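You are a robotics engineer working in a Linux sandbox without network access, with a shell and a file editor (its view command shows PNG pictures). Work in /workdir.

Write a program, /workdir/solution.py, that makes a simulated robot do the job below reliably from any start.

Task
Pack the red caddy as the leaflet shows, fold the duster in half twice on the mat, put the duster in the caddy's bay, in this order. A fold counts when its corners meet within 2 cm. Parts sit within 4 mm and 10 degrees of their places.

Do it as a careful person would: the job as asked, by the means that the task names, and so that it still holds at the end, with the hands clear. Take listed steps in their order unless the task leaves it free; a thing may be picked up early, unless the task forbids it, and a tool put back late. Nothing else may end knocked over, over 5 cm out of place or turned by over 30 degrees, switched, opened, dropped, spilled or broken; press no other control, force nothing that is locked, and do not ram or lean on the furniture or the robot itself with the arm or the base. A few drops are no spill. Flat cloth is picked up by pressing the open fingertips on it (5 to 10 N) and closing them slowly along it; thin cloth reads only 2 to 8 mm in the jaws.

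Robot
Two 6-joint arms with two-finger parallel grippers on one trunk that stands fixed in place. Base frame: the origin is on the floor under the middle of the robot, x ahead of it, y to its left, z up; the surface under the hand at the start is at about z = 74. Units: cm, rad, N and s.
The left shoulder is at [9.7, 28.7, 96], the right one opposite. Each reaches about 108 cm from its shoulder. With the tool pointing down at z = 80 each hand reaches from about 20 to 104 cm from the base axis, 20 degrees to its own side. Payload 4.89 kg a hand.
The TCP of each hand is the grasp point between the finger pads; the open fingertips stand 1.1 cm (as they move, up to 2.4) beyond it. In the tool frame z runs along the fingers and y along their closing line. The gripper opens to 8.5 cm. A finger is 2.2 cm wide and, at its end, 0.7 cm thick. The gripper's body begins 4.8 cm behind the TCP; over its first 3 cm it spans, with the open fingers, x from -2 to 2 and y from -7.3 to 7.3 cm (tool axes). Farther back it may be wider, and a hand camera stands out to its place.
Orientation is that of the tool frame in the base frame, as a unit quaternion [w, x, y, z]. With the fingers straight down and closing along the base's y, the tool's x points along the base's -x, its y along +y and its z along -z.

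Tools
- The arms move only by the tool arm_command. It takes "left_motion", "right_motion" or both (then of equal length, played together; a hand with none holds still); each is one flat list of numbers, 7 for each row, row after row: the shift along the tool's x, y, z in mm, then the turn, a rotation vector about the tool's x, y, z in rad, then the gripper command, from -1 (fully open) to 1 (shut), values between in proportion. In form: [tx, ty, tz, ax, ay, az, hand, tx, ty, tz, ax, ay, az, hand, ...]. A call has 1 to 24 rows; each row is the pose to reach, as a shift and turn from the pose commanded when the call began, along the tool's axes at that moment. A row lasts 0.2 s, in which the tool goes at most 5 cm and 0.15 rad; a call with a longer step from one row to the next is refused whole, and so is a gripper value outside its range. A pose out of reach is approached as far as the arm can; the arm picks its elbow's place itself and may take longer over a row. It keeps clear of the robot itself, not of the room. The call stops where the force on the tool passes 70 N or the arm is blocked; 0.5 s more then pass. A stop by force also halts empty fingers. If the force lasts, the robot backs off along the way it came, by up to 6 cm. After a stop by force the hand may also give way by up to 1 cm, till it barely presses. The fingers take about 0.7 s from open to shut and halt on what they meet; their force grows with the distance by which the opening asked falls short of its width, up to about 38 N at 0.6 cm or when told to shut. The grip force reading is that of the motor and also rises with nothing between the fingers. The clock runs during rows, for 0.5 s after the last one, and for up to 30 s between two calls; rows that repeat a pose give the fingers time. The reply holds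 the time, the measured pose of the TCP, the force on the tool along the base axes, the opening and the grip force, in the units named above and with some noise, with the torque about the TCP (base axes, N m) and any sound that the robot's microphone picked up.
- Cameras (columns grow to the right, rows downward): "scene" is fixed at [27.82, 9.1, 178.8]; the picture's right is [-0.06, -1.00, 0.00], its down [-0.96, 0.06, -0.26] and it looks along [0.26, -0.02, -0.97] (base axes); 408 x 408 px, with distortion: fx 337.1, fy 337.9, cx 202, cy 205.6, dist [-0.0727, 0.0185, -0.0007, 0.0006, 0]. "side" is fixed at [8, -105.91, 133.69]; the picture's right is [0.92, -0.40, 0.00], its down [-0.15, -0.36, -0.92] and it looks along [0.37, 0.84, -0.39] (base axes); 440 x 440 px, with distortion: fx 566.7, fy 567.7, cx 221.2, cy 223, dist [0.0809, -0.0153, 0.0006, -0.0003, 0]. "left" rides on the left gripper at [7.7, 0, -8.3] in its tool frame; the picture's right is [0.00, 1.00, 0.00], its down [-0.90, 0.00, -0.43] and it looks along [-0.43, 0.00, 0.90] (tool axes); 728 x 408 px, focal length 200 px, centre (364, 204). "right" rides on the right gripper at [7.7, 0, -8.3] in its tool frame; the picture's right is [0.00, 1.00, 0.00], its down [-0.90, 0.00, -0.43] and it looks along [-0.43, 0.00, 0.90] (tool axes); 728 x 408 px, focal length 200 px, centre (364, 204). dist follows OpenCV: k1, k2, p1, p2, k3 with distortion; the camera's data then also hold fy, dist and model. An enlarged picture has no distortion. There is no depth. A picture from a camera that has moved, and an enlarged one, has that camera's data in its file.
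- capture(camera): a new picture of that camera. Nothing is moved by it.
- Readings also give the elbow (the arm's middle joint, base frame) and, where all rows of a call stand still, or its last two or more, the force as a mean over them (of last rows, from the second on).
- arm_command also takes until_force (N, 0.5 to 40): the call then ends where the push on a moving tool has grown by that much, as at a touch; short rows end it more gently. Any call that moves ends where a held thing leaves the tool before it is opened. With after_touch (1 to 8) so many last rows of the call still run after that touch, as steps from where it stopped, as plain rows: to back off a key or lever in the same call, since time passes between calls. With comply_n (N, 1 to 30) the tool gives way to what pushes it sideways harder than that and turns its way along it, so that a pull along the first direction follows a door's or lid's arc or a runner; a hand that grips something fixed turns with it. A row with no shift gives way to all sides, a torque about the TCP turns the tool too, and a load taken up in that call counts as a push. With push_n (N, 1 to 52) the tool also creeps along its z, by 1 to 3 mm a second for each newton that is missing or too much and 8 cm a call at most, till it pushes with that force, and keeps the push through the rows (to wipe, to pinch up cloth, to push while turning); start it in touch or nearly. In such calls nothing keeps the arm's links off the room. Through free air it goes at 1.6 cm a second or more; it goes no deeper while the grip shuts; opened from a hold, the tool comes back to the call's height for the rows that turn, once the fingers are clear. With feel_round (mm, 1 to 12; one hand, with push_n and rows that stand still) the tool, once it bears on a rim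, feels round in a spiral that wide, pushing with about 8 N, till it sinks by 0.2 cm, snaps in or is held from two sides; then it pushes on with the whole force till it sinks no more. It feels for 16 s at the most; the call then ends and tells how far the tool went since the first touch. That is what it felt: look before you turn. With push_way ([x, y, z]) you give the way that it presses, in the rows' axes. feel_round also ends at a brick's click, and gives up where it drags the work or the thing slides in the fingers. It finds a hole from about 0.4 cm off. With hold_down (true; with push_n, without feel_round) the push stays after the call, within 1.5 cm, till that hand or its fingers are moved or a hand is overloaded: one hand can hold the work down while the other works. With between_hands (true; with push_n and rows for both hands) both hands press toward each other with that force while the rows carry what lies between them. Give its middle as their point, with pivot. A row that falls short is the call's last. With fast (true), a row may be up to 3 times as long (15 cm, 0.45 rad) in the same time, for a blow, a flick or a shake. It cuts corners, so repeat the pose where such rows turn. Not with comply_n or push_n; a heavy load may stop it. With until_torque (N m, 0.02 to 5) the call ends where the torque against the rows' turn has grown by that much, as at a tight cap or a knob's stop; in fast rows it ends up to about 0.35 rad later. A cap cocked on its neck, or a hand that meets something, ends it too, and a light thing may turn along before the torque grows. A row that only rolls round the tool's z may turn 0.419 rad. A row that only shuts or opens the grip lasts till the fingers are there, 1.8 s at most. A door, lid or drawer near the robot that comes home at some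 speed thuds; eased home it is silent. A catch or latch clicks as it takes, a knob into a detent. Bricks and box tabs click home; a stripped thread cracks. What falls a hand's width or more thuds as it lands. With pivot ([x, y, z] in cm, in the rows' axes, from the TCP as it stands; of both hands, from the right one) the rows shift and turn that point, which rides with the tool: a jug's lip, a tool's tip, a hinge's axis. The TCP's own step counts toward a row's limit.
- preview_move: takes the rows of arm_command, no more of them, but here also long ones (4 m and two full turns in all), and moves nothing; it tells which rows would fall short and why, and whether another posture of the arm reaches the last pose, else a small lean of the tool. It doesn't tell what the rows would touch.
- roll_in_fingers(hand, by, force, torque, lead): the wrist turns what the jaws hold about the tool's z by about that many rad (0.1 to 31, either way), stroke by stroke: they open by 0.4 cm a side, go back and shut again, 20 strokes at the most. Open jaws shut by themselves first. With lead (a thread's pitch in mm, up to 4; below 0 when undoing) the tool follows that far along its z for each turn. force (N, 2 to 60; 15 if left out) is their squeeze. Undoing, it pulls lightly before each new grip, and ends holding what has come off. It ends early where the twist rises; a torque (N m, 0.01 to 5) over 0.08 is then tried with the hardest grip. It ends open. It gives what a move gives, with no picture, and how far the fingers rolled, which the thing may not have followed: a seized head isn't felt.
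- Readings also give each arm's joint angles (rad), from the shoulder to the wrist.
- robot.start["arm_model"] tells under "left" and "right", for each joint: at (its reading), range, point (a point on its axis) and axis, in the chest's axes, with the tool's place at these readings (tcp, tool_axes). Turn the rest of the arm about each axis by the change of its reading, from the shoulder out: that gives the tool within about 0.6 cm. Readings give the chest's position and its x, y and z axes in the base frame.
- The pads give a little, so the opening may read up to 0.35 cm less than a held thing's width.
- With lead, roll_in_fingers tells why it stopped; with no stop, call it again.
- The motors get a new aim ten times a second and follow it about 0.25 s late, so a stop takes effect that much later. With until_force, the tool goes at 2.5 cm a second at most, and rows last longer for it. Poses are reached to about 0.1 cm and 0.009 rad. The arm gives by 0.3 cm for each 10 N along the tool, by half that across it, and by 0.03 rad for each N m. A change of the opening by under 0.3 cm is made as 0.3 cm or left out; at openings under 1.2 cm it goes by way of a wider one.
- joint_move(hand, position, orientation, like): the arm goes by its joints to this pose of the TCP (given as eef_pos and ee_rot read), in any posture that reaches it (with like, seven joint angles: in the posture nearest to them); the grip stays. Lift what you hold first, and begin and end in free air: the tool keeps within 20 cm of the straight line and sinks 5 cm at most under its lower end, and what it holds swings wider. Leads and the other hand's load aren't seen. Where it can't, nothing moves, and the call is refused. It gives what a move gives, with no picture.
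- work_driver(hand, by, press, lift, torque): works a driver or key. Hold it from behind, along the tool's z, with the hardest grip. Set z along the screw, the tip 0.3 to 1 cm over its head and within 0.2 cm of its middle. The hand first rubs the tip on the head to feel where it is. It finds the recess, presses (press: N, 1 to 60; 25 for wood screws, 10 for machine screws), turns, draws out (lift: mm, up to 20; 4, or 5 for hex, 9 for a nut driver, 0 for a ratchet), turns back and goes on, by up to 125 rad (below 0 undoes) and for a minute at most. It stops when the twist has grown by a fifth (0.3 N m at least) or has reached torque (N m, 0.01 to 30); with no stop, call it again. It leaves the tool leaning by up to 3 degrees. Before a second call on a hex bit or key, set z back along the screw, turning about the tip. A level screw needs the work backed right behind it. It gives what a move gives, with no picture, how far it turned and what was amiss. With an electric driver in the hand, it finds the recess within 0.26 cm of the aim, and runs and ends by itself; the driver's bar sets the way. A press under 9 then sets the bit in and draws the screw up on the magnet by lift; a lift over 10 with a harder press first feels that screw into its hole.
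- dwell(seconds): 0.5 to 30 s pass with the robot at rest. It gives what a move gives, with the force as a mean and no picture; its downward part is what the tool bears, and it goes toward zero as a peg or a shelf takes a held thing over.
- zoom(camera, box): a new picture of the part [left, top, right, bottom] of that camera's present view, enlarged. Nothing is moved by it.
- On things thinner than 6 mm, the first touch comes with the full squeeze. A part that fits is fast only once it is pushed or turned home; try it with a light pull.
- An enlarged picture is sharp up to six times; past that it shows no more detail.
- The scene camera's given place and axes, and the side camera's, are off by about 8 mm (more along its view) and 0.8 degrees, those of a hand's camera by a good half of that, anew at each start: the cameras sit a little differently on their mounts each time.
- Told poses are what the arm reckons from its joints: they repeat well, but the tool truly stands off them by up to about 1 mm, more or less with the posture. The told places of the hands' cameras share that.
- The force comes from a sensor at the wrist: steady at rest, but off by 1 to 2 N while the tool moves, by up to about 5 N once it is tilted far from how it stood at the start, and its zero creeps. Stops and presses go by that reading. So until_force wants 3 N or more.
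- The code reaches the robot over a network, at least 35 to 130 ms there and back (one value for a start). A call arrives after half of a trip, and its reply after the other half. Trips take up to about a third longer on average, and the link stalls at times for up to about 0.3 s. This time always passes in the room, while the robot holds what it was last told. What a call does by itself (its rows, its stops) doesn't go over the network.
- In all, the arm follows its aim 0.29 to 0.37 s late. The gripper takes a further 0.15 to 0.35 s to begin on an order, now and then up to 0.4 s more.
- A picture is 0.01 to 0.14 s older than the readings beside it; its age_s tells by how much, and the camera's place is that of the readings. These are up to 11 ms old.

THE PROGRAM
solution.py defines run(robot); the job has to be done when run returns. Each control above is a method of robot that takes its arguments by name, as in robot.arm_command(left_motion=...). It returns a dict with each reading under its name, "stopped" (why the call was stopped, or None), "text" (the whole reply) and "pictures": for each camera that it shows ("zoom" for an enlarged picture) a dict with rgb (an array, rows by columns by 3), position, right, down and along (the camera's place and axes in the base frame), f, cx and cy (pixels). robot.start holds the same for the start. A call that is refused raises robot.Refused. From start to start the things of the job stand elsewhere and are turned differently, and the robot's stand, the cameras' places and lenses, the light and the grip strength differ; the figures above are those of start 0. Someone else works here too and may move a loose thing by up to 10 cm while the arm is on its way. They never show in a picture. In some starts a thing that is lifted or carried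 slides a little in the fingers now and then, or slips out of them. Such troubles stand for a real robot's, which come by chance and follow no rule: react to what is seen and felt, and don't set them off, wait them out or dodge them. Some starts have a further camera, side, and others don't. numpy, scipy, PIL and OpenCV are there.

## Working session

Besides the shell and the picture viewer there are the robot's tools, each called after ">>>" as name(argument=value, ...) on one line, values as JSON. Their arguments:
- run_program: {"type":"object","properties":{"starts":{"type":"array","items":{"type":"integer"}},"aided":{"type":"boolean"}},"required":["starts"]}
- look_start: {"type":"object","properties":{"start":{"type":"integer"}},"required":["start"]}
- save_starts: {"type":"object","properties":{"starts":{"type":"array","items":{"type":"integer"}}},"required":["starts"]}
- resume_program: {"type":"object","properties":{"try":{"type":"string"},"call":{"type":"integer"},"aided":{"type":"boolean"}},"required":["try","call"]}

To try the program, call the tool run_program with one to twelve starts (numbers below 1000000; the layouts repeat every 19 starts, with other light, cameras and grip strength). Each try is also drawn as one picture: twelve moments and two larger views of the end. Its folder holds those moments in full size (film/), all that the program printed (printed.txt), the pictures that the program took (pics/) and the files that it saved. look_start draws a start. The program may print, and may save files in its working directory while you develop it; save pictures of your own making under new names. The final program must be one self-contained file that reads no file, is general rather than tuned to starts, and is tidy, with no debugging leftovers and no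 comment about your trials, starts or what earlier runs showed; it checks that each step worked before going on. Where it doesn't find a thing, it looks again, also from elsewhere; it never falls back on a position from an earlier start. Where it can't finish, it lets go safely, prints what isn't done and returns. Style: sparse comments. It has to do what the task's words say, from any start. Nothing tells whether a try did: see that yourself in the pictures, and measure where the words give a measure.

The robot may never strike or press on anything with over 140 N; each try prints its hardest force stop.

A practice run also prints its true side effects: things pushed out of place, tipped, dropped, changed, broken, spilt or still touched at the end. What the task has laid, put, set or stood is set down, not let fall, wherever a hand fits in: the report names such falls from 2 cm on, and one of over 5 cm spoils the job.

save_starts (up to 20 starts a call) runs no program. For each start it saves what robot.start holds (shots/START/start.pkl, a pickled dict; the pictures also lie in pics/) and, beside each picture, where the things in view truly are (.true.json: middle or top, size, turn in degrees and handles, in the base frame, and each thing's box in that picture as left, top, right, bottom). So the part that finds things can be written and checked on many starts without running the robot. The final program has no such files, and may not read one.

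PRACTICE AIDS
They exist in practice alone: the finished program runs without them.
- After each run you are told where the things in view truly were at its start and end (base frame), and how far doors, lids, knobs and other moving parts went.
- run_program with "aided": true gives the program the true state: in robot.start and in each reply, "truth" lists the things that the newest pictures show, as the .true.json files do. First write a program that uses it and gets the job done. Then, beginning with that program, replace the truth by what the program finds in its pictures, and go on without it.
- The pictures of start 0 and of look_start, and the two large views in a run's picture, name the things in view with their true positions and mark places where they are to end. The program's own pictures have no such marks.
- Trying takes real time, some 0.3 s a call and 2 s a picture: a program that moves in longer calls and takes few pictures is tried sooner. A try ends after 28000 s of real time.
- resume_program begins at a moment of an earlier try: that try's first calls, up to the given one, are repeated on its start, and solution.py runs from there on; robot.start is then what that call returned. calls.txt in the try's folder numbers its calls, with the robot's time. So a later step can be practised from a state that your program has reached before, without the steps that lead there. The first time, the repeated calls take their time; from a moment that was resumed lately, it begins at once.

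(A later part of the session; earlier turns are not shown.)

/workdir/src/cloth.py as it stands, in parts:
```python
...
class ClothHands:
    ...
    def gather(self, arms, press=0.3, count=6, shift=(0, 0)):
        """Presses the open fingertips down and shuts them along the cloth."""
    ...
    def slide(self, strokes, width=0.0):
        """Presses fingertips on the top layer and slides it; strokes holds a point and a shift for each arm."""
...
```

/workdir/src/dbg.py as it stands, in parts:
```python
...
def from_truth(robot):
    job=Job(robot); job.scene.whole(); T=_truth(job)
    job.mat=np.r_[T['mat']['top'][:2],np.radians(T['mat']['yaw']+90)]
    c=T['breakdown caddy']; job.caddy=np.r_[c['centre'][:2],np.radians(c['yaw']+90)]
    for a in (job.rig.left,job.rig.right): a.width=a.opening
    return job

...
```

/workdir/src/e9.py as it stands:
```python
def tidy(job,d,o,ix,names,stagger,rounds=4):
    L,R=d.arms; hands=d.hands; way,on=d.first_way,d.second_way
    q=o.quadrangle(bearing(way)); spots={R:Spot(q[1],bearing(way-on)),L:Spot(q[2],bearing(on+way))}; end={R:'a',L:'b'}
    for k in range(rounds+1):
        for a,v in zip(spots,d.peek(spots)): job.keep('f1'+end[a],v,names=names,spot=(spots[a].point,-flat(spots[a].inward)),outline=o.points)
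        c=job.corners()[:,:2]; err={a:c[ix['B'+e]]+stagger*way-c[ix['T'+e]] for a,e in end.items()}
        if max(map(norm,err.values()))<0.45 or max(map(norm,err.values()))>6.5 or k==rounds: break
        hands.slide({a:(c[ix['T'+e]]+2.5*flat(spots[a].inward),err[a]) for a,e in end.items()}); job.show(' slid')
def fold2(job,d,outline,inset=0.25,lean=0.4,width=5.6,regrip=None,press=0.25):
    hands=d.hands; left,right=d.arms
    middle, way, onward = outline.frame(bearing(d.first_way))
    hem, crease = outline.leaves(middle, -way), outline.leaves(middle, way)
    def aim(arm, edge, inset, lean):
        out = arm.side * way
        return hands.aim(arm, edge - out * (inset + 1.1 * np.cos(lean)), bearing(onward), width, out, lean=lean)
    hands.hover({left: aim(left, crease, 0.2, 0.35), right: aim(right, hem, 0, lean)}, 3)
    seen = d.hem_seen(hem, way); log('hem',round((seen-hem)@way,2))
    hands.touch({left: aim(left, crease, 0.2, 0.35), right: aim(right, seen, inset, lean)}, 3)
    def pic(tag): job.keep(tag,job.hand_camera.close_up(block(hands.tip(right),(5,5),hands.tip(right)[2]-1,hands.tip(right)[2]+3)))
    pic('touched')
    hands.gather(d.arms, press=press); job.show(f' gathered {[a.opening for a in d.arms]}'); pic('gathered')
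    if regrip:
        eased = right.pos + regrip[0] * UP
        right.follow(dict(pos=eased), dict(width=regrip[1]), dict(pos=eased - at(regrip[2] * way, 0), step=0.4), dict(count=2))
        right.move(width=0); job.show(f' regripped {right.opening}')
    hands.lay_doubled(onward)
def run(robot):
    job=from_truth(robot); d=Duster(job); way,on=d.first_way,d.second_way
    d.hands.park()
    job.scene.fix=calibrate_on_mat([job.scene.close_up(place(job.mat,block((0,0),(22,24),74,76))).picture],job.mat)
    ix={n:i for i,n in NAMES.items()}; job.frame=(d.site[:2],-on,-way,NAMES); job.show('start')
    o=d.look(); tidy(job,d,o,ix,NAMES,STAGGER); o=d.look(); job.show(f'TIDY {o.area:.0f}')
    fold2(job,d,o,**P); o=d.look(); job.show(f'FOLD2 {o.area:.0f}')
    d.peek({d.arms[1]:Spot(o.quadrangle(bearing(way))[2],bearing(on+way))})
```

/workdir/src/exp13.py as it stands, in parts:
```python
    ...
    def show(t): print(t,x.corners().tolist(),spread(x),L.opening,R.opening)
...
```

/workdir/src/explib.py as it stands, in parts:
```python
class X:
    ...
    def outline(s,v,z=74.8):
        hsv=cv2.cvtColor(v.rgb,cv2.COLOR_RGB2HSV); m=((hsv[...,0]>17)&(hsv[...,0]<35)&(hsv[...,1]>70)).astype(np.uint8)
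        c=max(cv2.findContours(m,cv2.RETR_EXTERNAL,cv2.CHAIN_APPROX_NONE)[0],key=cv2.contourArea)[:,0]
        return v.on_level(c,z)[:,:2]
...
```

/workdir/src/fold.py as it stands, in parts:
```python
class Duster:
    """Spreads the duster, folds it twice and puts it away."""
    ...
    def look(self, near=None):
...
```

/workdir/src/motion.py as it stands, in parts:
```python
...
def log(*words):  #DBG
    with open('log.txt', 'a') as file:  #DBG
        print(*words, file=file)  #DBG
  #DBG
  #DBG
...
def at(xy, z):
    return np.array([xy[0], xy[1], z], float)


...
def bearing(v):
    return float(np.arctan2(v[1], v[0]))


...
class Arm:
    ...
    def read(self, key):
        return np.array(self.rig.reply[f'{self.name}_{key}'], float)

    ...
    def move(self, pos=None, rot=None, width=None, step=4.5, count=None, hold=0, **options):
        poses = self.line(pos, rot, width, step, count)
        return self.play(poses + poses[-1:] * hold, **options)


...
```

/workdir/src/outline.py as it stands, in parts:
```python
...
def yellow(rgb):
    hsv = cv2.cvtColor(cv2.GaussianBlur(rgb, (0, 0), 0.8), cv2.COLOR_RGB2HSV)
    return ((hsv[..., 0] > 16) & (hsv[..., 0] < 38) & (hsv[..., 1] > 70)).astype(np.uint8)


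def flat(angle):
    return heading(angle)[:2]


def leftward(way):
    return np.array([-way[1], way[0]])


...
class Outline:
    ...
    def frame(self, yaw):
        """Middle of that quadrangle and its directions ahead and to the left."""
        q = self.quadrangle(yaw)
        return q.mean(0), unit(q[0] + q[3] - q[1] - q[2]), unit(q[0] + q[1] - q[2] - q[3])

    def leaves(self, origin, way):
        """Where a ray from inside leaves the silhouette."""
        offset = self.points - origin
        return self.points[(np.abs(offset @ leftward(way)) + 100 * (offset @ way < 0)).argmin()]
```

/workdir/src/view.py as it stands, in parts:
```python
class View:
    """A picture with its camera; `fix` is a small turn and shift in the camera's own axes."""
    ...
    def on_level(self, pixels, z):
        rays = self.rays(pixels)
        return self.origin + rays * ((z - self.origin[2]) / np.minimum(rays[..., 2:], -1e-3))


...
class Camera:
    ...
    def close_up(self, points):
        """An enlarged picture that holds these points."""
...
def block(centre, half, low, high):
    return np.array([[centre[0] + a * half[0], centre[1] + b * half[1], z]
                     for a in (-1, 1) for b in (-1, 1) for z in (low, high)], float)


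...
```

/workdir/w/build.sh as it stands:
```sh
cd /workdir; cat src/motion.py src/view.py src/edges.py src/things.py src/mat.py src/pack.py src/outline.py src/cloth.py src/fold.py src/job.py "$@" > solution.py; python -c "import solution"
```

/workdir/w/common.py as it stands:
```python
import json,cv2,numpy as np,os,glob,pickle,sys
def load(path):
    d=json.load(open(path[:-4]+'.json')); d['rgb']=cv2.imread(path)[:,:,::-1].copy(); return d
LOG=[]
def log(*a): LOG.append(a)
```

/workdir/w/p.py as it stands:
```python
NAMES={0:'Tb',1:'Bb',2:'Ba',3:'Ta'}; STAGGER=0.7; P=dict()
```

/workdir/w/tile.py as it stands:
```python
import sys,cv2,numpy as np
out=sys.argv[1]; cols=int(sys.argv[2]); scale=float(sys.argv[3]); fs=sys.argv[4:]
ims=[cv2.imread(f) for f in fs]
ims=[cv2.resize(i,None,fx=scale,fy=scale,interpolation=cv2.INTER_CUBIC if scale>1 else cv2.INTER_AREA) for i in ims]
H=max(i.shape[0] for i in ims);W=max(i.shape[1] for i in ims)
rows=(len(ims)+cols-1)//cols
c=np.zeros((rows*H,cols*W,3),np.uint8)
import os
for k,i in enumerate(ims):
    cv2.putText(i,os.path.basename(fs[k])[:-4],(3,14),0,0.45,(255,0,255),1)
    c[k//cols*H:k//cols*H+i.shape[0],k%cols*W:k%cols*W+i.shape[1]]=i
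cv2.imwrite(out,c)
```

```bash
cd /workdir && d=$(ls -d runs/* | tail -1); cut -c1-170 $d/log.txt; python3 w/tile.py w/a.png 4 0.62 $(ls $d/pics/*zoom.png | tail -12)
```

```text
start t518 Ba(-14.1,6.4,0.9) Bb(13.3,7.6,0.1) Ta(-11.6,5.8,0.5) Tb(15.2,4.0,0.7) [2.6, 4.1]
 slid t534 Ba(-14.2,6.4,0.2) Bb(13.3,7.6,0.1) Ta(-14.0,5.7,0.3) Tb(13.2,7.1,0.8) [0.8, 0.9]
TIDY 357 t540 Ba(-14.2,6.4,0.2) Bb(13.3,7.6,0.1) Ta(-14.0,5.7,0.3) Tb(13.2,7.1,0.8) [0.8, 0.9]
hem 0.15
 gathered [0.85, 0.95] t555 Ba(-12.0,7.5,1.1) Bb(13.3,7.1,0.1) Ta(-11.4,5.6,0.6) Tb(11.1,7.1,0.7) [2.1, 2.3]
   hang t559 Ba(7.3,-3.2,0.1) Bb(8.6,-7.7,0.1) Ta(9.9,3.3,5.4) Tb(12.4,4.2,4.0) [3.1, 4.7]
   laid [0.27, 0.85] t564 Ba(7.8,-3.7,0.1) Bb(9.5,-7.6,0.1) Ta(4.6,2.8,0.4) Tb(6.6,5.3,0.8) [3.2, 4.3]
FOLD2 229 t571 Ba(7.8,-3.7,0.1) Bb(9.5,-7.6,0.1) Ta(4.5,2.7,0.4) Tb(6.4,5.4,0.8) [3.4, 4.3]
```

View /workdir/w/a.png

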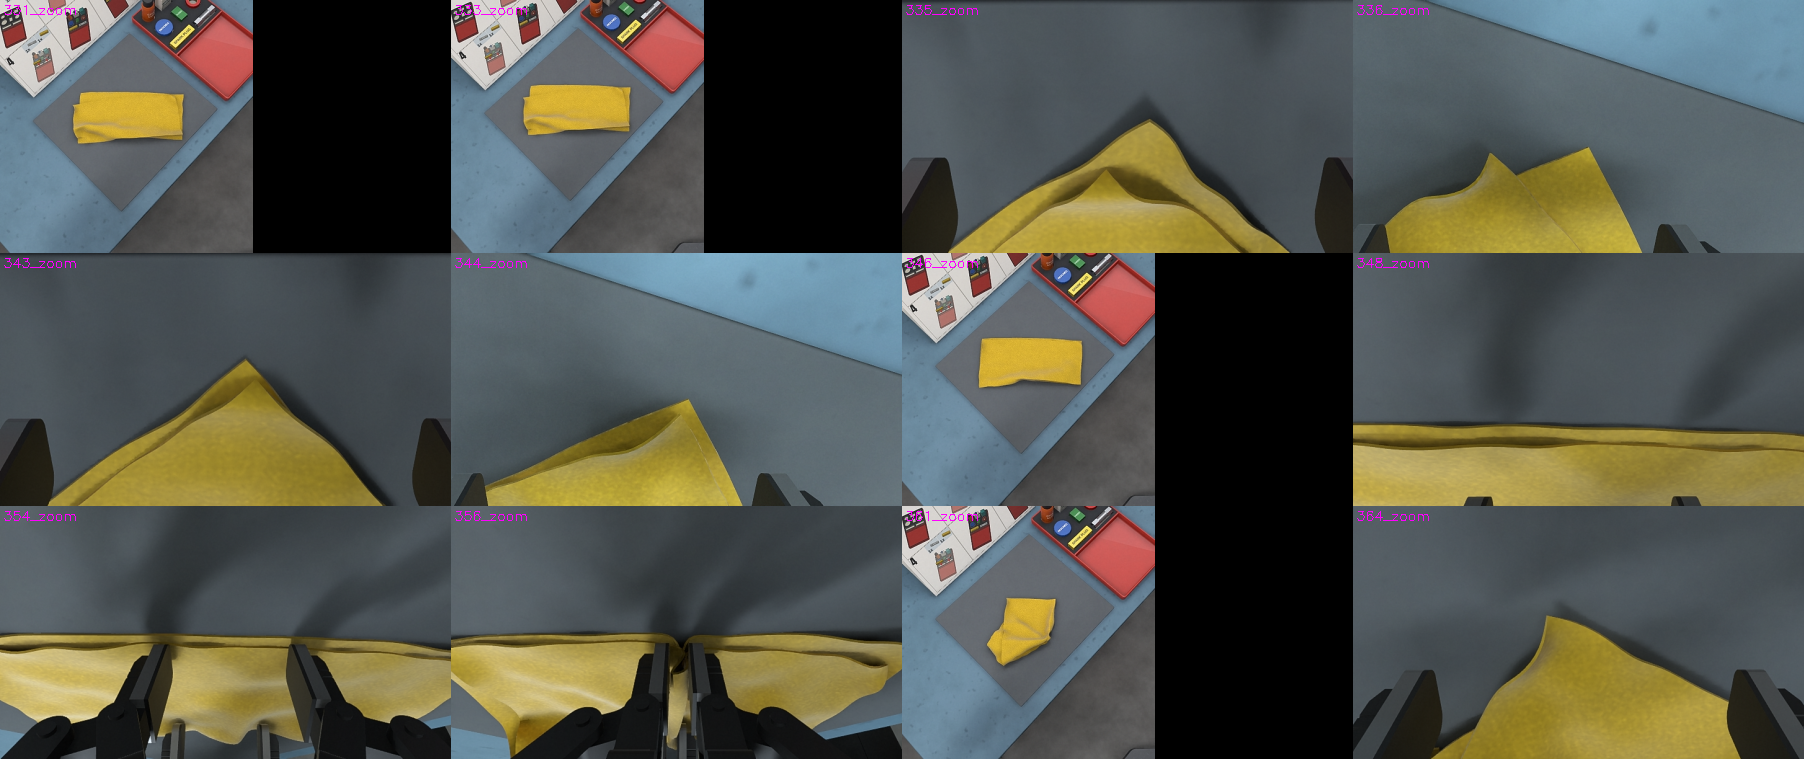

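```bash
cd /workdir && d=$(ls -d runs/* | tail -1); python3 - <<'E'
import cv2,glob,numpy as np
d=sorted(glob.glob('runs/*'))[-1]
ims=[cv2.imread(d+'/pics/354_zoom.png'),cv2.imread(d+'/pics/356_zoom.png')]
fs=sorted(glob.glob('runs/044*/pics/*zoom.png')); print([f[-12:] for f in fs])
ims+=[cv2.imread(f) for f in fs[1:3]]
ims=[cv2.resize(cv2.convertScaleAbs(i[150:400,170:560],alpha=1.3),None,fx=2,fy=2,interpolation=cv2.INTER_CUBIC) for i in ims]
cv2.imwrite('w/a.png',np.vstack([np.hstack(ims[:2]),np.hstack(ims[2:])]))
E
```

```text
['102_zoom.png', '109_zoom.png', '117_zoom.png', '121_zoom.png', '124_zoom.png', '130_zoom.png', '131_zoom.png', '142_zoom.png']Traceback (most recent call last):
  File "<stdin>", line 7, in <module>
    return _nx.concatenate(arrs, 0, dtype=dtype, casting=casting)
           ~~~~~~~~~~~~~~~^^^^^^^^^^^^^^^^^^^^^^^^^^^^^^^^^^^^^^^
ValueError: all the input array dimensions except for the concatenation axis must match exactly, but along dimension 1, the array at index 0 has size 1560 and the array at index 1 has size 1256
```

View /workdir/w/a.png

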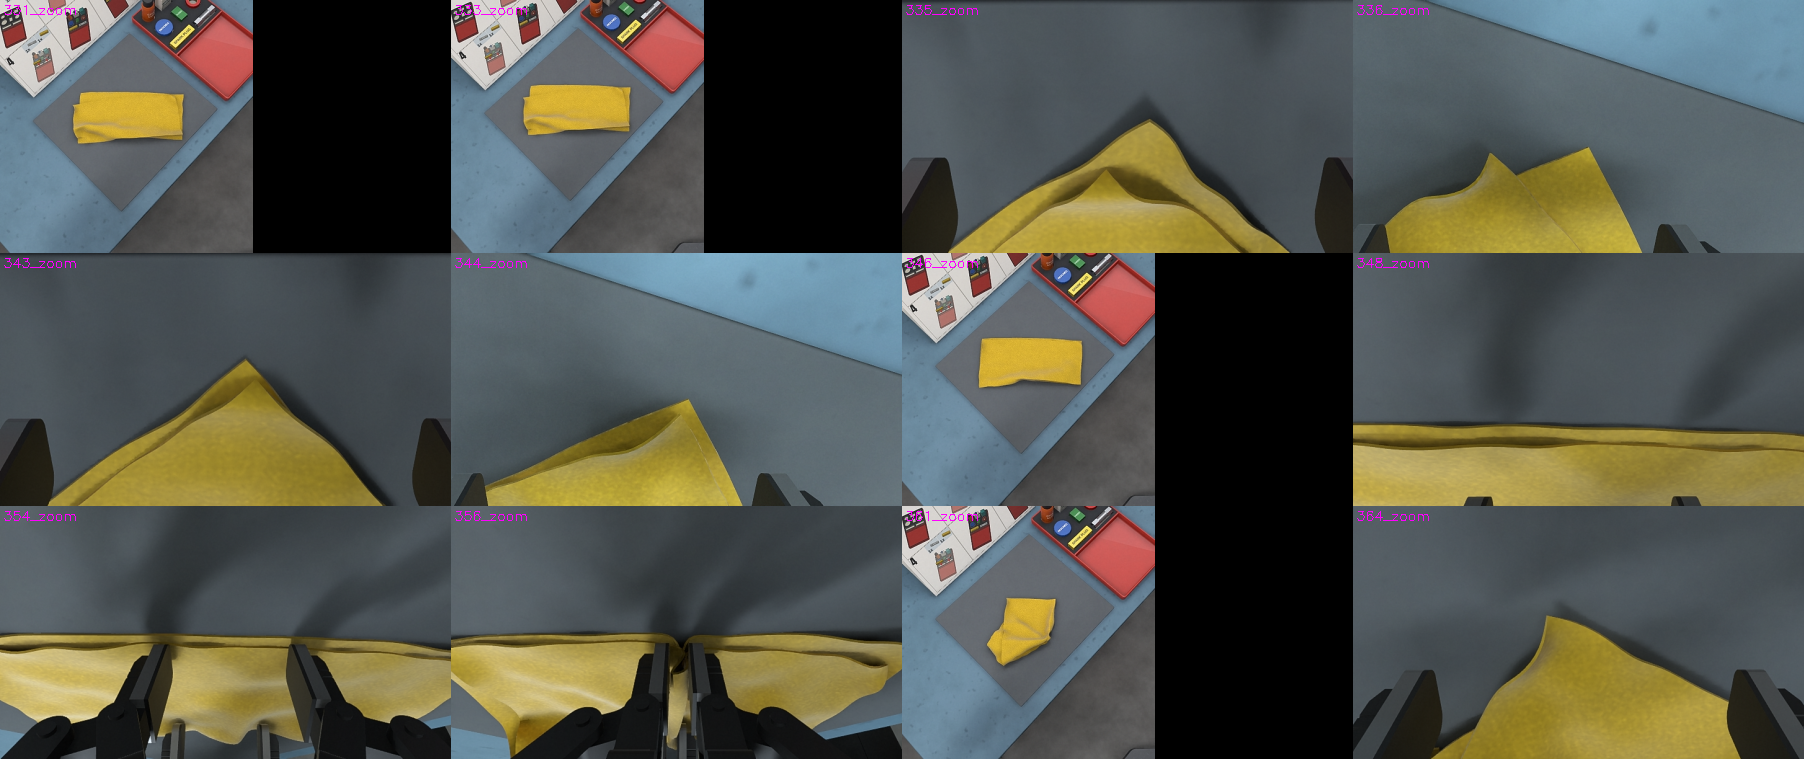

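```bash
cd /workdir && python3 - <<'E'
import cv2,glob,numpy as np
d=sorted(glob.glob('runs/*'))[-1]
ims=[cv2.imread(d+'/pics/354_zoom.png'),cv2.imread(d+'/pics/356_zoom.png')]
ims+=[cv2.imread(f'runs/044_start7/pics/{k}_zoom.png') for k in (117,121)]
ims=[cv2.resize(cv2.convertScaleAbs(i[150:400,170:560],alpha=1.3),None,fx=1.6,fy=1.6,interpolation=cv2.INTER_CUBIC) for i in ims]
cv2.imwrite('w/a.png',np.vstack([np.hstack(ims[:2]),np.hstack(ims[2:])]))
E
```

```text
(no output)
```

View /workdir/w/a.png

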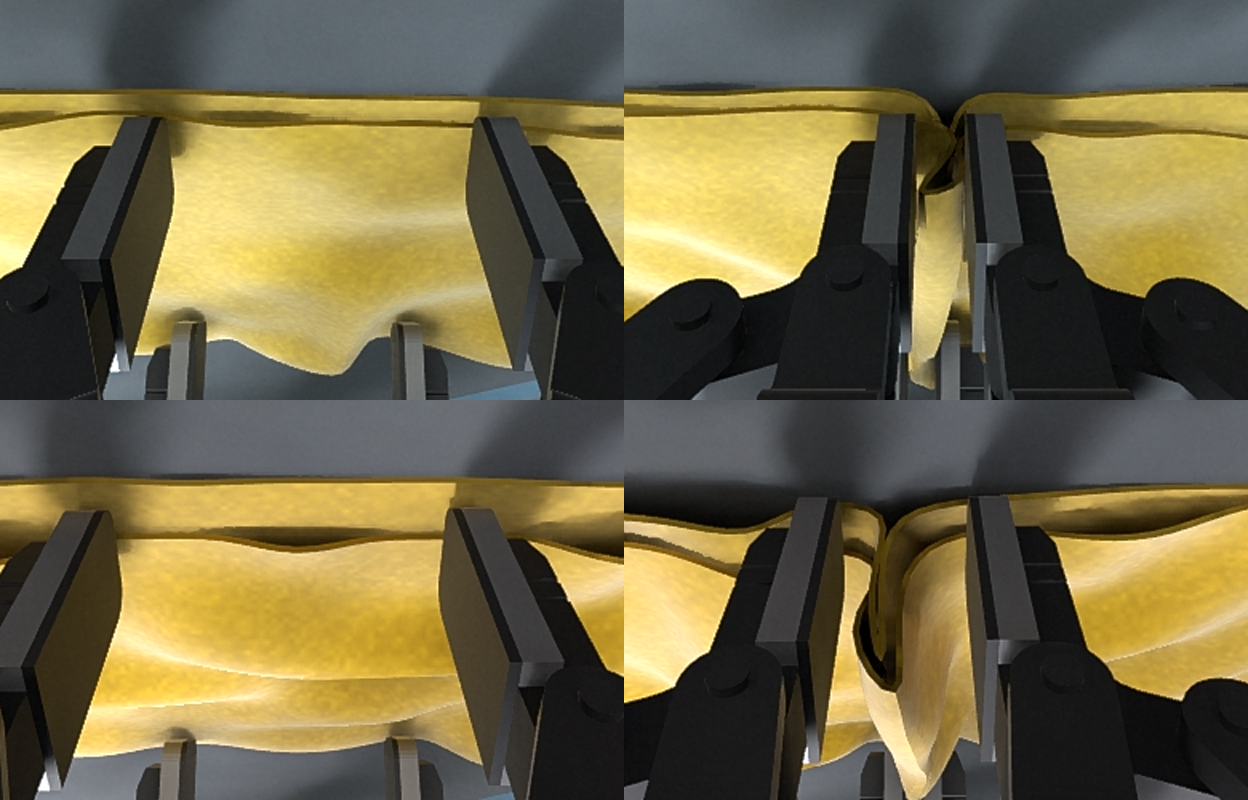

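```bash
cd /workdir && grep calibrate runs/045*/log.txt; python3 - <<'E'
s=open('src/e9.py').read()
s=s.replace("def fold2(job,d,outline,inset=0.25,lean=0.4,width=5.6,regrip=None,press=0.25):","def fold2(job,d,outline,inset=0.25,lean=0.4,width=5.6,cwidth=5.6,regrip=None,press=0.25):")
s=s.replace("bearing(onward), width, out","bearing(onward), width if arm is right else cwidth, out")
s=s.replace("job=from_truth(robot); d=Duster(job);","job=from_truth(robot); job.hand_camera.fix=np.array(FIX); d=Duster(job);")
s=s.replace("    o=d.look(); tidy(job,d,o,ix,NAMES,STAGGER); o=d.look(); job.show(f'TIDY {o.area:.0f}')\n","""    o=d.look(); tidy(job,d,o,ix,NAMES,STAGGER); o=d.look(); job.show(f'TIDY {o.area:.0f}')
    if PUSH:
        m,w,on2=o.frame(bearing(way)); hem=o.leaves(m,-w); R=d.arms[1]
        R.move(at(hem,84),d.hands.aim(R,hem,bearing(on2),5.6,-w)['rot'])
        d.hands.slide({R:(hem+1.3*w,PUSH*w)},5.6); job.show('pushed')
        if RETIDY is not None: tidy(job,d,o,ix,NAMES,RETIDY); o=d.look()
""")
open('src/e9.py','w').write(s)
E
```

```text
calibrate [ 7.6607e+01 -3.8414e+01 -1.0000e-03] [-0.009  0.002  0.002 -0.125 -0.041 -0.364] 0.87
```

```bash
cd /workdir && cat > w/p.py <<'E'
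NAMES={0:'Tb',1:'Bb',2:'Ba',3:'Ta'}; FIX=[-0.009,0.002,0.002,-0.125,-0.041,-0.364]
STAGGER=0.8; PUSH=0; RETIDY=None; P=dict(width=5.2,cwidth=6.2,regrip=(0.35,2.2,0.6))
E
cat > w/see2.sh <<'E'
cd /workdir; d=$(ls -d runs/* | tail -1); cut -c1-170 $d/log.txt
python3 - <<F
import cv2,pickle,numpy as np
R=pickle.load(open('$d/rec.pkl','rb'))
ims=[cv2.imdecode(r['pic']['png'],1)[...,::-1] for r in R if r['tag'] in ('touched','gathered','regripped')]
cv2.imwrite('w/a.png',np.hstack([cv2.convertScaleAbs(i[150:400,170:560],alpha=1.3) for i in ims]))
F
E
sed -i "s/job.show(f' regripped {right.opening}')/job.show(f' regripped {right.opening}'); pic('regripped')/" src/e9.py
sh w/build.sh src/dbg.py src/e9.py w/p.py
```

```text
(no output)
```

>>> resume_program(try="047_start13", call=279, aided=true)

```text
start 13: the program ran to its end; ended at 580 s after 40 calls; force stops 0; side effects: none; picture: runs/049_start13/film.png
truly, at the start (base frame, cm): breakdown caddy middle [76.5, -38.5, 75.3], turned -90.0 degrees; chain lube can middle [86.0, -18.5, 79.4], turned -90.0 degrees; brake fluid bottle middle [86.0, 3.5, 78.4], turned -90.0 degrees; bulb carton middle [86.0, -7.5, 77.3], turned -90.0 degrees; patch tin middle [75.5, -7.5, 75.7], turned -90.0 degrees; fuse carton middle [65.5, -18.5, 75.6], turned -90.0 degrees; tape roll middle [75.5, 3.5, 75.4], turned -90.0 degrees; spark plug carton middle [75.5, -18.5, 75.6], turned -90.0 degrees; box spanner middle [65.5, -2.5, 75.5], turned -90.0 degrees; duster middle [92.3, 24.4, 76.0], its own corners [[85.7, 31.3, 75.3], [90.9, 24.9, 74.2], [88.4, 19.4, 77.6], [97.4, 33.9, 74.1]], 29% lying open; mat top [75.5, -7.5, 74.5], turned -90.0 degrees; caddy's bay top [67.9, -38.5, 74.3], turned -90.0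 degrees; rubber mat middle [75.5, -7.5, 74.2], turned -90.0 degrees
truly, at the end (base frame, cm): breakdown caddy middle [76.5, -38.5, 75.3], turned -90.0 degrees; chain lube can middle [91.2, -32.3, 80.3], turned -90.0 degrees; brake fluid bottle middle [91.2, -38.5, 79.3], turned -90.0 degrees; bulb carton middle [91.0, -44.7, 78.2], turned -90.0 degrees; patch tin middle [85.0, -32.4, 76.6], turned -90.0 degrees; fuse carton middle [85.0, -38.7, 76.5], turned -90.0 degrees; tape roll middle [85.2, -44.7, 76.3], turned -90.0 degrees; spark plug carton middle [79.5, -33.8, 76.5], turned -90.0 degrees; box spanner middle [79.6, -43.3, 76.4], turned -90.0 degrees; duster middle [73.3, -6.4, 75.5], its own corners [[81.8, -4.2, 75.2], [82.7, -3.1, 74.6], [82.7, -7.1, 74.6], [78.6, -6.9, 75.0]], 24% lying open; mat top [75.5, -7.5, 74.5], turned -90.0 degrees; caddy's bay top [67.9, -38.5, 74.3], turned -90.0 degrees; rubber mat middle [75.5, -7.5, 74.2], turned -90.0 degrees; leaflet middle [106.7, -14.8, 87.3], turned -89.0 degrees
```

```bash
cd /workdir && sh w/see2.sh
```

```text
start t518 Ba(-14.1,6.4,0.9) Bb(13.3,7.6,0.1) Ta(-11.6,5.8,0.5) Tb(15.2,4.0,0.7) [2.6, 4.1]
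 slid t534 Ba(-14.2,6.4,0.2) Bb(13.3,7.6,0.1) Ta(-14.1,5.6,0.3) Tb(13.2,7.0,0.8) [0.9, 0.9]
TIDY 359 t540 Ba(-14.2,6.4,0.2) Bb(13.3,7.6,0.1) Ta(-14.1,5.6,0.3) Tb(13.2,7.0,0.8) [0.9, 0.9]
hem 0.3
 gathered [0.95, 0.88] t552 Ba(-12.1,7.4,0.5) Bb(13.3,6.8,0.1) Ta(-11.5,5.4,0.4) Tb(11.2,6.7,0.7) [2.1, 2.1]
 regripped 0.31 t560 Ba(-11.8,7.6,0.3) Bb(13.3,6.5,0.1) Ta(-11.2,5.3,0.3) Tb(11.2,6.6,0.6) [2.1, 2.3]
   hang t565 Ba(9.7,5.9,4.6) Bb(14.4,2.4,2.2) Ta(11.2,2.9,6.0) Tb(14.6,2.7,3.9) 6.3
   laid [0.27, 0.27] t569 Ba(6.7,6.2,0.1) Bb(9.5,3.3,0.1) Ta(3.9,3.0,0.4) Tb(8.1,3.3,0.7) 5.6
FOLD2 179 t576 Ba(6.6,6.1,0.1) Bb(9.5,3.3,0.1) Ta(3.9,3.0,0.5) Tb(8.1,3.4,0.7) 5.6
```

View /workdir/w/a.png

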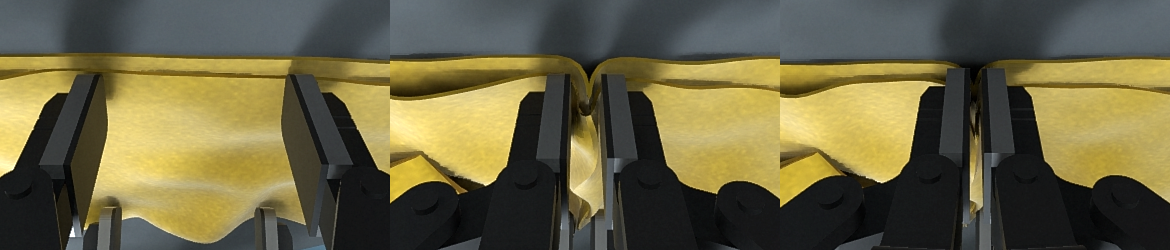

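```bash
cd /workdir && cat w/lib.py | head -20; python3 - <<'E'
exec(open('w/lib.py').read()); exec(open('src/outline.py').read())
import pickle
R=pickle.load(open(sorted(glob.glob('runs/*'))[-1]+'/rec.pkl','rb'))
def view(r):
    p=dict(r['pic']); p['rgb']=cv2.imdecode(r['pic']['png'],1); v=View(p); v.origin,v.axes=r['origin'],r['axes']; return v
way=flat(0.75*np.pi); on=leftward(way)
for r in R:
    if r['tag'] in('hem','touched'):
        v=view(r); y=yellow(v.rgb); dark=(v.rgb.max(2)-v.rgb.min(2)<25)
        print(r['tag'],v.origin.round(2),v.axes[:,2].round(3),v.focal)
        for col in (200,256,364,470,520):
            row=y[:,col].argmax(); e=row+np.argmax(y[row:,col]==0)
            print(col,row,e,[(round(q[:2]@way,2),round(q[:2]@on,2)) for q in v.on_level([[col,row],[col,e]],74.6)])
E
```

```text
for _f in ('motion','view','edges','things','mat'): exec(open(f'/workdir/src/{_f}.py').read())
exec(open('/workdir/w/common.py').read())
hem [ 86.15 -20.65  84.62] [-0.527  0.54  -0.656] [679.8 679.8]
200 277 397 [(np.float64(-65.08), np.float64(-49.85)), (np.float64(-60.51), np.float64(-50.74))]
256 275 275 [(np.float64(-65.11), np.float64(-48.65)), (np.float64(-65.11), np.float64(-48.65))]
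364 279 279 [(np.float64(-64.92), np.float64(-46.35)), (np.float64(-64.92), np.float64(-46.35))]
470 280 280 [(np.float64(-64.83), np.float64(-44.07)), (np.float64(-64.83), np.float64(-44.07))]
520 282 396 [(np.float64(-64.74), np.float64(-42.99)), (np.float64(-60.31), np.float64(-42.28))]
touched [ 85.7  -20.29  81.88] [-0.525  0.542 -0.657] [445.5 445.5]
200 204 290 [(np.float64(-65.14), np.float64(-50.85)), (np.float64(-59.91), np.float64(-52.39))]
256 202 226 [(np.float64(-65.19), np.float64(-49.29)), (np.float64(-64.02), np.float64(-49.53))]
364 205 392 [(np.float64(-64.97), np.float64(-46.35)), (np.float64(-46.22), np.float64(-46.64))]
470 206 225 [(np.float64(-64.85), np.float64(-43.41)), (np.float64(-63.9), np.float64(-43.25))]
520 208 271 [(np.float64(-64.71), np.float64(-41.99)), (np.float64(-61.02), np.float64(-41.08))]
```

```bash
cd /workdir && sed -i '2s/.*/STAGGER=0.8; PUSH=0; RETIDY=None; P=dict(width=5.2,cwidth=5.6,lean=0.6,inset=-0.15,regrip=(0.35,2.2,0.0))/' w/p.py; sh w/build.sh src/dbg.py src/e9.py w/p.py
```

```text
(no output)
```

>>> resume_program(try="047_start13", call=279, aided=true)

```text
start 13: the program ran to its end; ended at 582 s after 40 calls; force stops 0; side effects: none; picture: runs/050_start13/film.png
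truly, at the start (base frame, cm): breakdown caddy middle [76.5, -38.5, 75.3], turned -90.0 degrees; chain lube can middle [86.0, -18.5, 79.4], turned -90.0 degrees; brake fluid bottle middle [86.0, 3.5, 78.4], turned -90.0 degrees; bulb carton middle [86.0, -7.5, 77.3], turned -90.0 degrees; patch tin middle [75.5, -7.5, 75.7], turned -90.0 degrees; fuse carton middle [65.5, -18.5, 75.6], turned -90.0 degrees; tape roll middle [75.5, 3.5, 75.4], turned -90.0 degrees; spark plug carton middle [75.5, -18.5, 75.6], turned -90.0 degrees; box spanner middle [65.5, -2.5, 75.5], turned -90.0 degrees; duster middle [92.3, 24.4, 76.0], its own corners [[85.7, 31.3, 75.3], [90.9, 24.9, 74.2], [88.4, 19.4, 77.6], [97.4, 33.9, 74.1]], 29% lying open; mat top [75.5, -7.5, 74.5], turned -90.0 degrees; caddy's bay top [67.9, -38.5, 74.3], turned -90.0 degrees; rubber mat middle [75.5, -7.5, 74.2], turned -90.0 degrees
truly, at the end (base frame, cm): breakdown caddy middle [76.5, -38.5, 75.3], turned -90.0 degrees; chain lube can middle [91.2, -32.3, 80.3], turned -90.0 degrees; brake fluid bottle middle [91.2, -38.5, 79.3], turned -90.0 degrees; bulb carton middle [91.0, -44.7, 78.2], turned -90.0 degrees; patch tin middle [85.0, -32.4, 76.6], turned -90.0 degrees; fuse carton middle [85.0, -38.7, 76.5], turned -90.0 degrees; tape roll middle [85.2, -44.7, 76.3], turned -90.0 degrees; spark plug carton middle [79.5, -33.8, 76.5], turned -90.0 degrees; box spanner middle [79.6, -43.3, 76.4], turned -90.0 degrees; duster middle [73.6, -6.1, 75.1], its own corners [[82.2, -6.7, 75.7], [83.4, -6.2, 74.8], [83.5, -6.2, 74.6], [79.6, -6.0, 74.9]], 26% lying open; mat top [75.5, -7.5, 74.5], turned -90.0 degrees; caddy's bay top [67.9, -38.5, 74.3], turned -90.0 degrees; rubber mat middle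 [75.5, -7.5, 74.2], turned -90.0 degrees; leaflet middle [106.7, -14.8, 87.3], turned -89.0 degrees
```

```bash
cd /workdir && sh w/see2.sh
```

```text
start t518 Ba(-14.1,6.4,0.9) Bb(13.3,7.6,0.1) Ta(-11.6,5.8,0.5) Tb(15.2,4.0,0.7) [2.6, 4.1]
 slid t534 Ba(-14.3,6.4,0.2) Bb(13.3,7.6,0.1) Ta(-14.1,5.6,0.3) Tb(13.2,6.9,0.8) [0.8, 1.0]
TIDY 359 t540 Ba(-14.3,6.4,0.2) Bb(13.3,7.6,0.1) Ta(-14.1,5.6,0.3) Tb(13.2,6.9,0.8) [0.8, 1.0]
hem 0.3
 gathered [0.31, 0.27] t561 Ba(-12.9,6.2,1.2) Bb(11.3,8.2,0.1) Ta(-12.1,3.7,0.7) Tb(10.5,6.7,0.8) [1.8, 2.6]
 regripped 0.27 t565 Ba(-12.9,6.2,1.2) Bb(11.4,8.3,0.1) Ta(-11.8,3.9,0.5) Tb(10.6,6.8,0.8) [1.8, 2.7]
   hang t570 Ba(9.9,5.4,3.4) Bb(11.5,5.2,3.5) Ta(10.5,3.5,4.8) Tb(13.1,4.7,4.5) 3.4
   laid [0.31, 0.27] t574 Ba(7.8,6.0,0.1) Bb(7.7,5.9,0.3) Ta(5.2,3.0,0.4) Tb(6.6,5.3,1.2) 4.0
FOLD2 198 t579 Ba(7.8,6.0,0.1) Bb(7.8,5.9,0.3) Ta(5.2,3.1,0.4) Tb(6.6,5.4,1.2) 3.9
```

View /workdir/w/a.png

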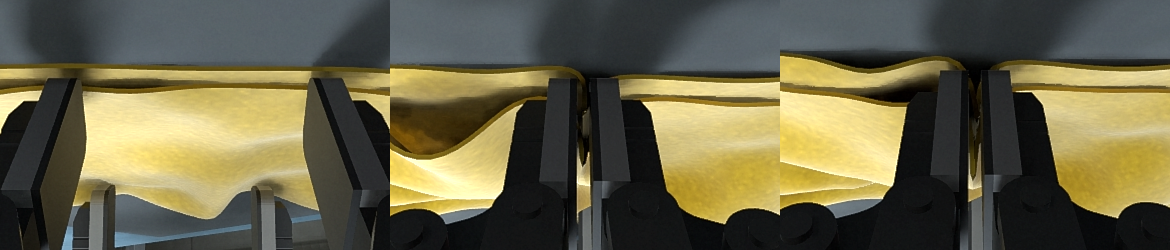

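```bash
cd /workdir && python3 - <<'E'
s=open('src/e9.py').read()
s=s.replace("""    pic('touched')
    hands.gather(d.arms, press=press); job.show(f' gathered {[a.opening for a in d.arms]}'); pic('gathered')
""","""    job.show(' touched'); job.keep('touched',d.cameras[left].close_up(block(middle,(12,12),74,77)))
    for arms in {'HC':([right],[left]),'CH':([left],[right]),'both':(d.arms,)}[order]:
        hands.gather(arms, press=press); job.show(f' gathered {[a.opening for a in d.arms]}'); job.keep('gathered',d.cameras[left].close_up(block(middle,(12,12),74,77)))
""").replace("press=0.25):","press=0.25,order='both'):")
open('src/e9.py','w').write(s)
E
sed -i 's/i\[150:400,170:560\],alpha=1.3/i[60:408,60:668],alpha=1.2/' w/see2.sh
sed -i "2s/.*/STAGGER=0.8; PUSH=0; RETIDY=None; P=dict(width=5.2,cwidth=5.2,lean=0.6,inset=-0.15,order='HC')/" w/p.py; sh w/build.sh src/dbg.py src/e9.py w/p.py
```

```text
(no output)
```

>>> resume_program(try="047_start13", call=279, aided=true)

```text
start 13: the program ran to its end; ended at 581 s after 39 calls; force stops 0; side effects: none; picture: runs/051_start13/film.png
truly, at the start (base frame, cm): breakdown caddy middle [76.5, -38.5, 75.3], turned -90.0 degrees; chain lube can middle [86.0, -18.5, 79.4], turned -90.0 degrees; brake fluid bottle middle [86.0, 3.5, 78.4], turned -90.0 degrees; bulb carton middle [86.0, -7.5, 77.3], turned -90.0 degrees; patch tin middle [75.5, -7.5, 75.7], turned -90.0 degrees; fuse carton middle [65.5, -18.5, 75.6], turned -90.0 degrees; tape roll middle [75.5, 3.5, 75.4], turned -90.0 degrees; spark plug carton middle [75.5, -18.5, 75.6], turned -90.0 degrees; box spanner middle [65.5, -2.5, 75.5], turned -90.0 degrees; duster middle [92.3, 24.4, 76.0], its own corners [[85.7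, 31.3, 75.3], [90.9, 24.9, 74.2], [88.4, 19.4, 77.6], [97.4, 33.9, 74.1]], 29% lying open; mat top [75.5, -7.5, 74.5], turned -90.0 degrees; caddy's bay top [67.9, -38.5, 74.3], turned -90.0 degrees; rubber mat middle [75.5, -7.5, 74.2], turned -90.0 degrees
truly, at the end (base frame, cm): breakdown caddy middle [76.5, -38.5, 75.3], turned -90.0 degrees; chain lube can middle [91.2, -32.3, 80.3], turned -90.0 degrees; brake fluid bottle middle [91.2, -38.5, 79.3], turned -90.0 degrees; bulb carton middle [91.0, -44.7, 78.2], turned -90.0 degrees; patch tin middle [85.0, -32.4, 76.6], turned -90.0 degrees; fuse carton middle [85.0, -38.7, 76.5], turned -90.0 degrees; tape roll middle [85.2, -44.7, 76.3], turned -90.0 degrees; spark plug carton middle [79.5, -33.8, 76.5], turned -90.0 degrees; box spanner middle [79.6, -43.3, 76.4], turned -90.0 degrees; duster middle [73.6, -6.3, 75.2], its own corners [[82.0, -5.8, 76.1], [83.3, -6.3, 74.7], [83.4, -6.6, 74.6], [80.1, -6.0, 75.1]], 26% lying open; mat top [75.5, -7.5, 74.5], turned -90.0 degrees; caddy's bay top [67.9, -38.5, 74.3], turned -90.0 degrees; rubber mat middle [75.5, -7.5, 74.2], turned -90.0 degrees; leaflet middle [106.7, -14.8, 87.3], turned -89.0 degrees
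```

```bash
cd /workdir && sh w/see2.sh
```

```text
start t518 Ba(-14.1,6.4,0.9) Bb(13.3,7.6,0.1) Ta(-11.6,5.8,0.5) Tb(15.2,4.0,0.7) [2.6, 4.1]
 slid t534 Ba(-14.2,6.4,0.2) Bb(13.3,7.6,0.1) Ta(-14.0,5.5,0.3) Tb(13.1,7.0,0.8) [0.9, 1.0]
TIDY 359 t541 Ba(-14.2,6.4,0.2) Bb(13.3,7.6,0.1) Ta(-14.0,5.5,0.3) Tb(13.1,7.0,0.8) [0.9, 1.0]
hem 0.3
 touched t552 Ba(-14.3,6.4,0.2) Bb(13.3,7.6,0.1) Ta(-13.9,5.4,0.3) Tb(13.2,6.9,0.8) [1.0, 1.0]
 gathered [5.2, 0.37] t556 Ba(-13.3,7.1,0.2) Bb(11.4,8.7,0.1) Ta(-12.9,6.2,0.3) Tb(11.2,8.1,0.7) [0.8, 1.0]
 gathered [0.31, 0.37] t564 Ba(-13.2,6.5,0.7) Bb(11.5,8.3,0.1) Ta(-12.4,4.4,0.5) Tb(11.0,6.4,0.8) [2.1, 2.2]
   hang t569 Ba(10.1,5.6,3.4) Bb(12.2,5.0,3.6) Ta(10.0,3.5,4.8) Tb(13.8,3.3,4.3) 4.4
   laid [0.31, 0.31] t573 Ba(7.5,6.2,0.1) Bb(7.6,5.9,0.2) Ta(5.6,3.5,0.6) Tb(7.0,4.6,1.6) 3.4
FOLD2 191 t578 Ba(7.5,6.2,0.1) Bb(7.6,5.9,0.2) Ta(5.6,3.5,0.6) Tb(7.1,4.7,1.6) 3.4
```

View /workdir/w/a.png

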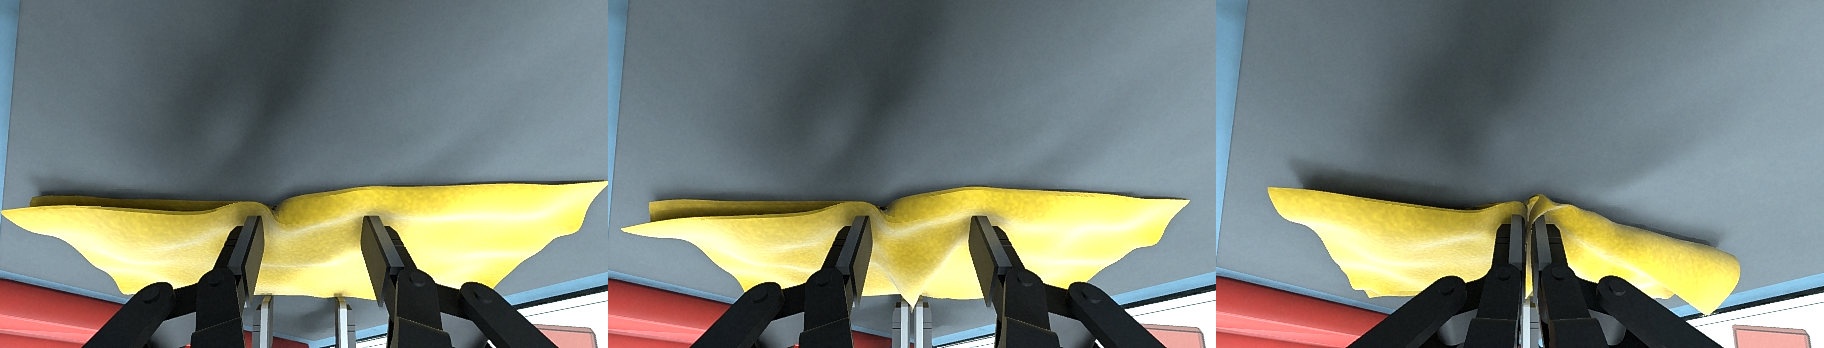

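```bash
cd /workdir && python3 - <<'E'
s=open('src/e9.py').read()
s=s.replace("aim(left, crease, 0.2, 0.35)","aim(left, crease, cinset, clean)").replace("order='both'):","order='both',cinset=0.2,clean=0.35):")
open('src/e9.py','w').write(s)
E
sed -i "2s/.*/STAGGER=0.8; PUSH=0; RETIDY=None; P=dict(width=5.2,cwidth=5.2,lean=0.6,inset=-0.15,order='HC',cinset=-0.9,clean=0.5)/" w/p.py; sh w/build.sh src/dbg.py src/e9.py w/p.py
```

```text
(no output)
```

>>> resume_program(try="047_start13", call=279, aided=true)

```text
start 13: the program ran to its end; ended at 574 s after 39 calls; force stops 0; side effects: none; picture: runs/052_start13/film.png
truly, at the start (base frame, cm): breakdown caddy middle [76.5, -38.5, 75.3], turned -90.0 degrees; chain lube can middle [86.0, -18.5, 79.4], turned -90.0 degrees; brake fluid bottle middle [86.0, 3.5, 78.4], turned -90.0 degrees; bulb carton middle [86.0, -7.5, 77.3], turned -90.0 degrees; patch tin middle [75.5, -7.5, 75.7], turned -90.0 degrees; fuse carton middle [65.5, -18.5, 75.6], turned -90.0 degrees; tape roll middle [75.5, 3.5, 75.4], turned -90.0 degrees; spark plug carton middle [75.5, -18.5, 75.6], turned -90.0 degrees; box spanner middle [65.5, -2.5, 75.5], turned -90.0 degrees; duster middle [92.3, 24.4, 76.0], its own corners [[85.7, 31.3, 75.3], [90.9, 24.9, 74.2], [88.4, 19.4, 77.6], [97.4, 33.9, 74.1]], 29% lying open; mat top [75.5, -7.5, 74.5], turned -90.0 degrees; caddy's bay top [67.9, -38.5, 74.3], turned -90.0 degrees; rubber mat middle [75.5, -7.5, 74.2], turned -90.0 degrees
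truly, at the end (base frame, cm): breakdown caddy middle [76.5, -38.5, 75.3], turned -90.0 degrees; chain lube can middle [91.2, -32.3, 80.3], turned -90.0 degrees; brake fluid bottle middle [91.2, -38.5, 79.3], turned -90.0 degrees; bulb carton middle [91.0, -44.7, 78.2], turned -90.0 degrees; patch tin middle [85.0, -32.4, 76.6], turned -90.0 degrees; fuse carton middle [85.0, -38.7, 76.5], turned -90.0 degrees; tape roll middle [85.2, -44.7, 76.3], turned -90.0 degrees; spark plug carton middle [79.5, -33.8, 76.5], turned -90.0 degrees; box spanner middle [79.6, -43.3, 76.4], turned -90.0 degrees; duster middle [74.0, -6.3, 75.3], its own corners [[82.3, -5.5, 76.5], [83.1, -5.8, 75.0], [83.7, -7.0, 74.6], [81.3, -6.3, 75.3]], 26% lying open; mat top [75.5, -7.5, 74.5], turned -90.0 degrees; caddy's bay top [67.9, -38.5, 74.3], turned -90.0 degrees; rubber mat middle [75.5, -7.5, 74.2], turned -90.0 degrees; leaflet middle [106.7, -14.8, 87.3], turned -89.0 degrees
```

```bash
cd /workdir && sh w/see2.sh
```

```text
start t518 Ba(-14.1,6.4,0.9) Bb(13.3,7.6,0.1) Ta(-11.6,5.8,0.5) Tb(15.2,4.0,0.7) [2.6, 4.1]
 slid t534 Ba(-14.2,6.4,0.2) Bb(13.3,7.6,0.1) Ta(-14.0,5.5,0.3) Tb(13.2,7.1,0.7) [0.8, 0.9]
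TIDY 359 t540 Ba(-14.2,6.4,0.2) Bb(13.3,7.6,0.1) Ta(-14.0,5.5,0.3) Tb(13.2,7.1,0.7) [0.8, 0.9]
hem 0.35
 touched t550 Ba(-14.2,6.4,0.2) Bb(13.3,7.6,0.1) Ta(-14.0,5.4,0.3) Tb(13.2,7.1,0.7) [0.8, 1.1]
 gathered [5.2, 0.31] t554 Ba(-13.2,7.1,0.2) Bb(11.2,8.8,0.1) Ta(-12.8,6.2,0.3) Tb(11.5,8.2,0.7) [0.9, 1.1]
 gathered [0.51, 0.31] t558 Ba(-13.3,6.8,0.3) Bb(11.2,7.4,0.1) Ta(-12.7,4.9,0.3) Tb(11.4,6.2,0.7) [1.4, 1.9]
   hang t562 Ba(9.5,6.6,3.3) Bb(11.9,4.8,3.3) Ta(10.2,4.4,4.1) Tb(13.2,3.7,3.6) 4.6
   laid [0.27, 0.27] t567 Ba(7.4,6.7,0.1) Bb(7.8,5.4,0.5) Ta(6.2,4.5,0.8) Tb(7.5,4.4,2.0) 3.0
FOLD2 194 t571 Ba(7.4,6.7,0.1) Bb(7.8,5.4,0.5) Ta(6.2,4.5,0.8) Tb(7.5,4.7,2.0) 2.8
```

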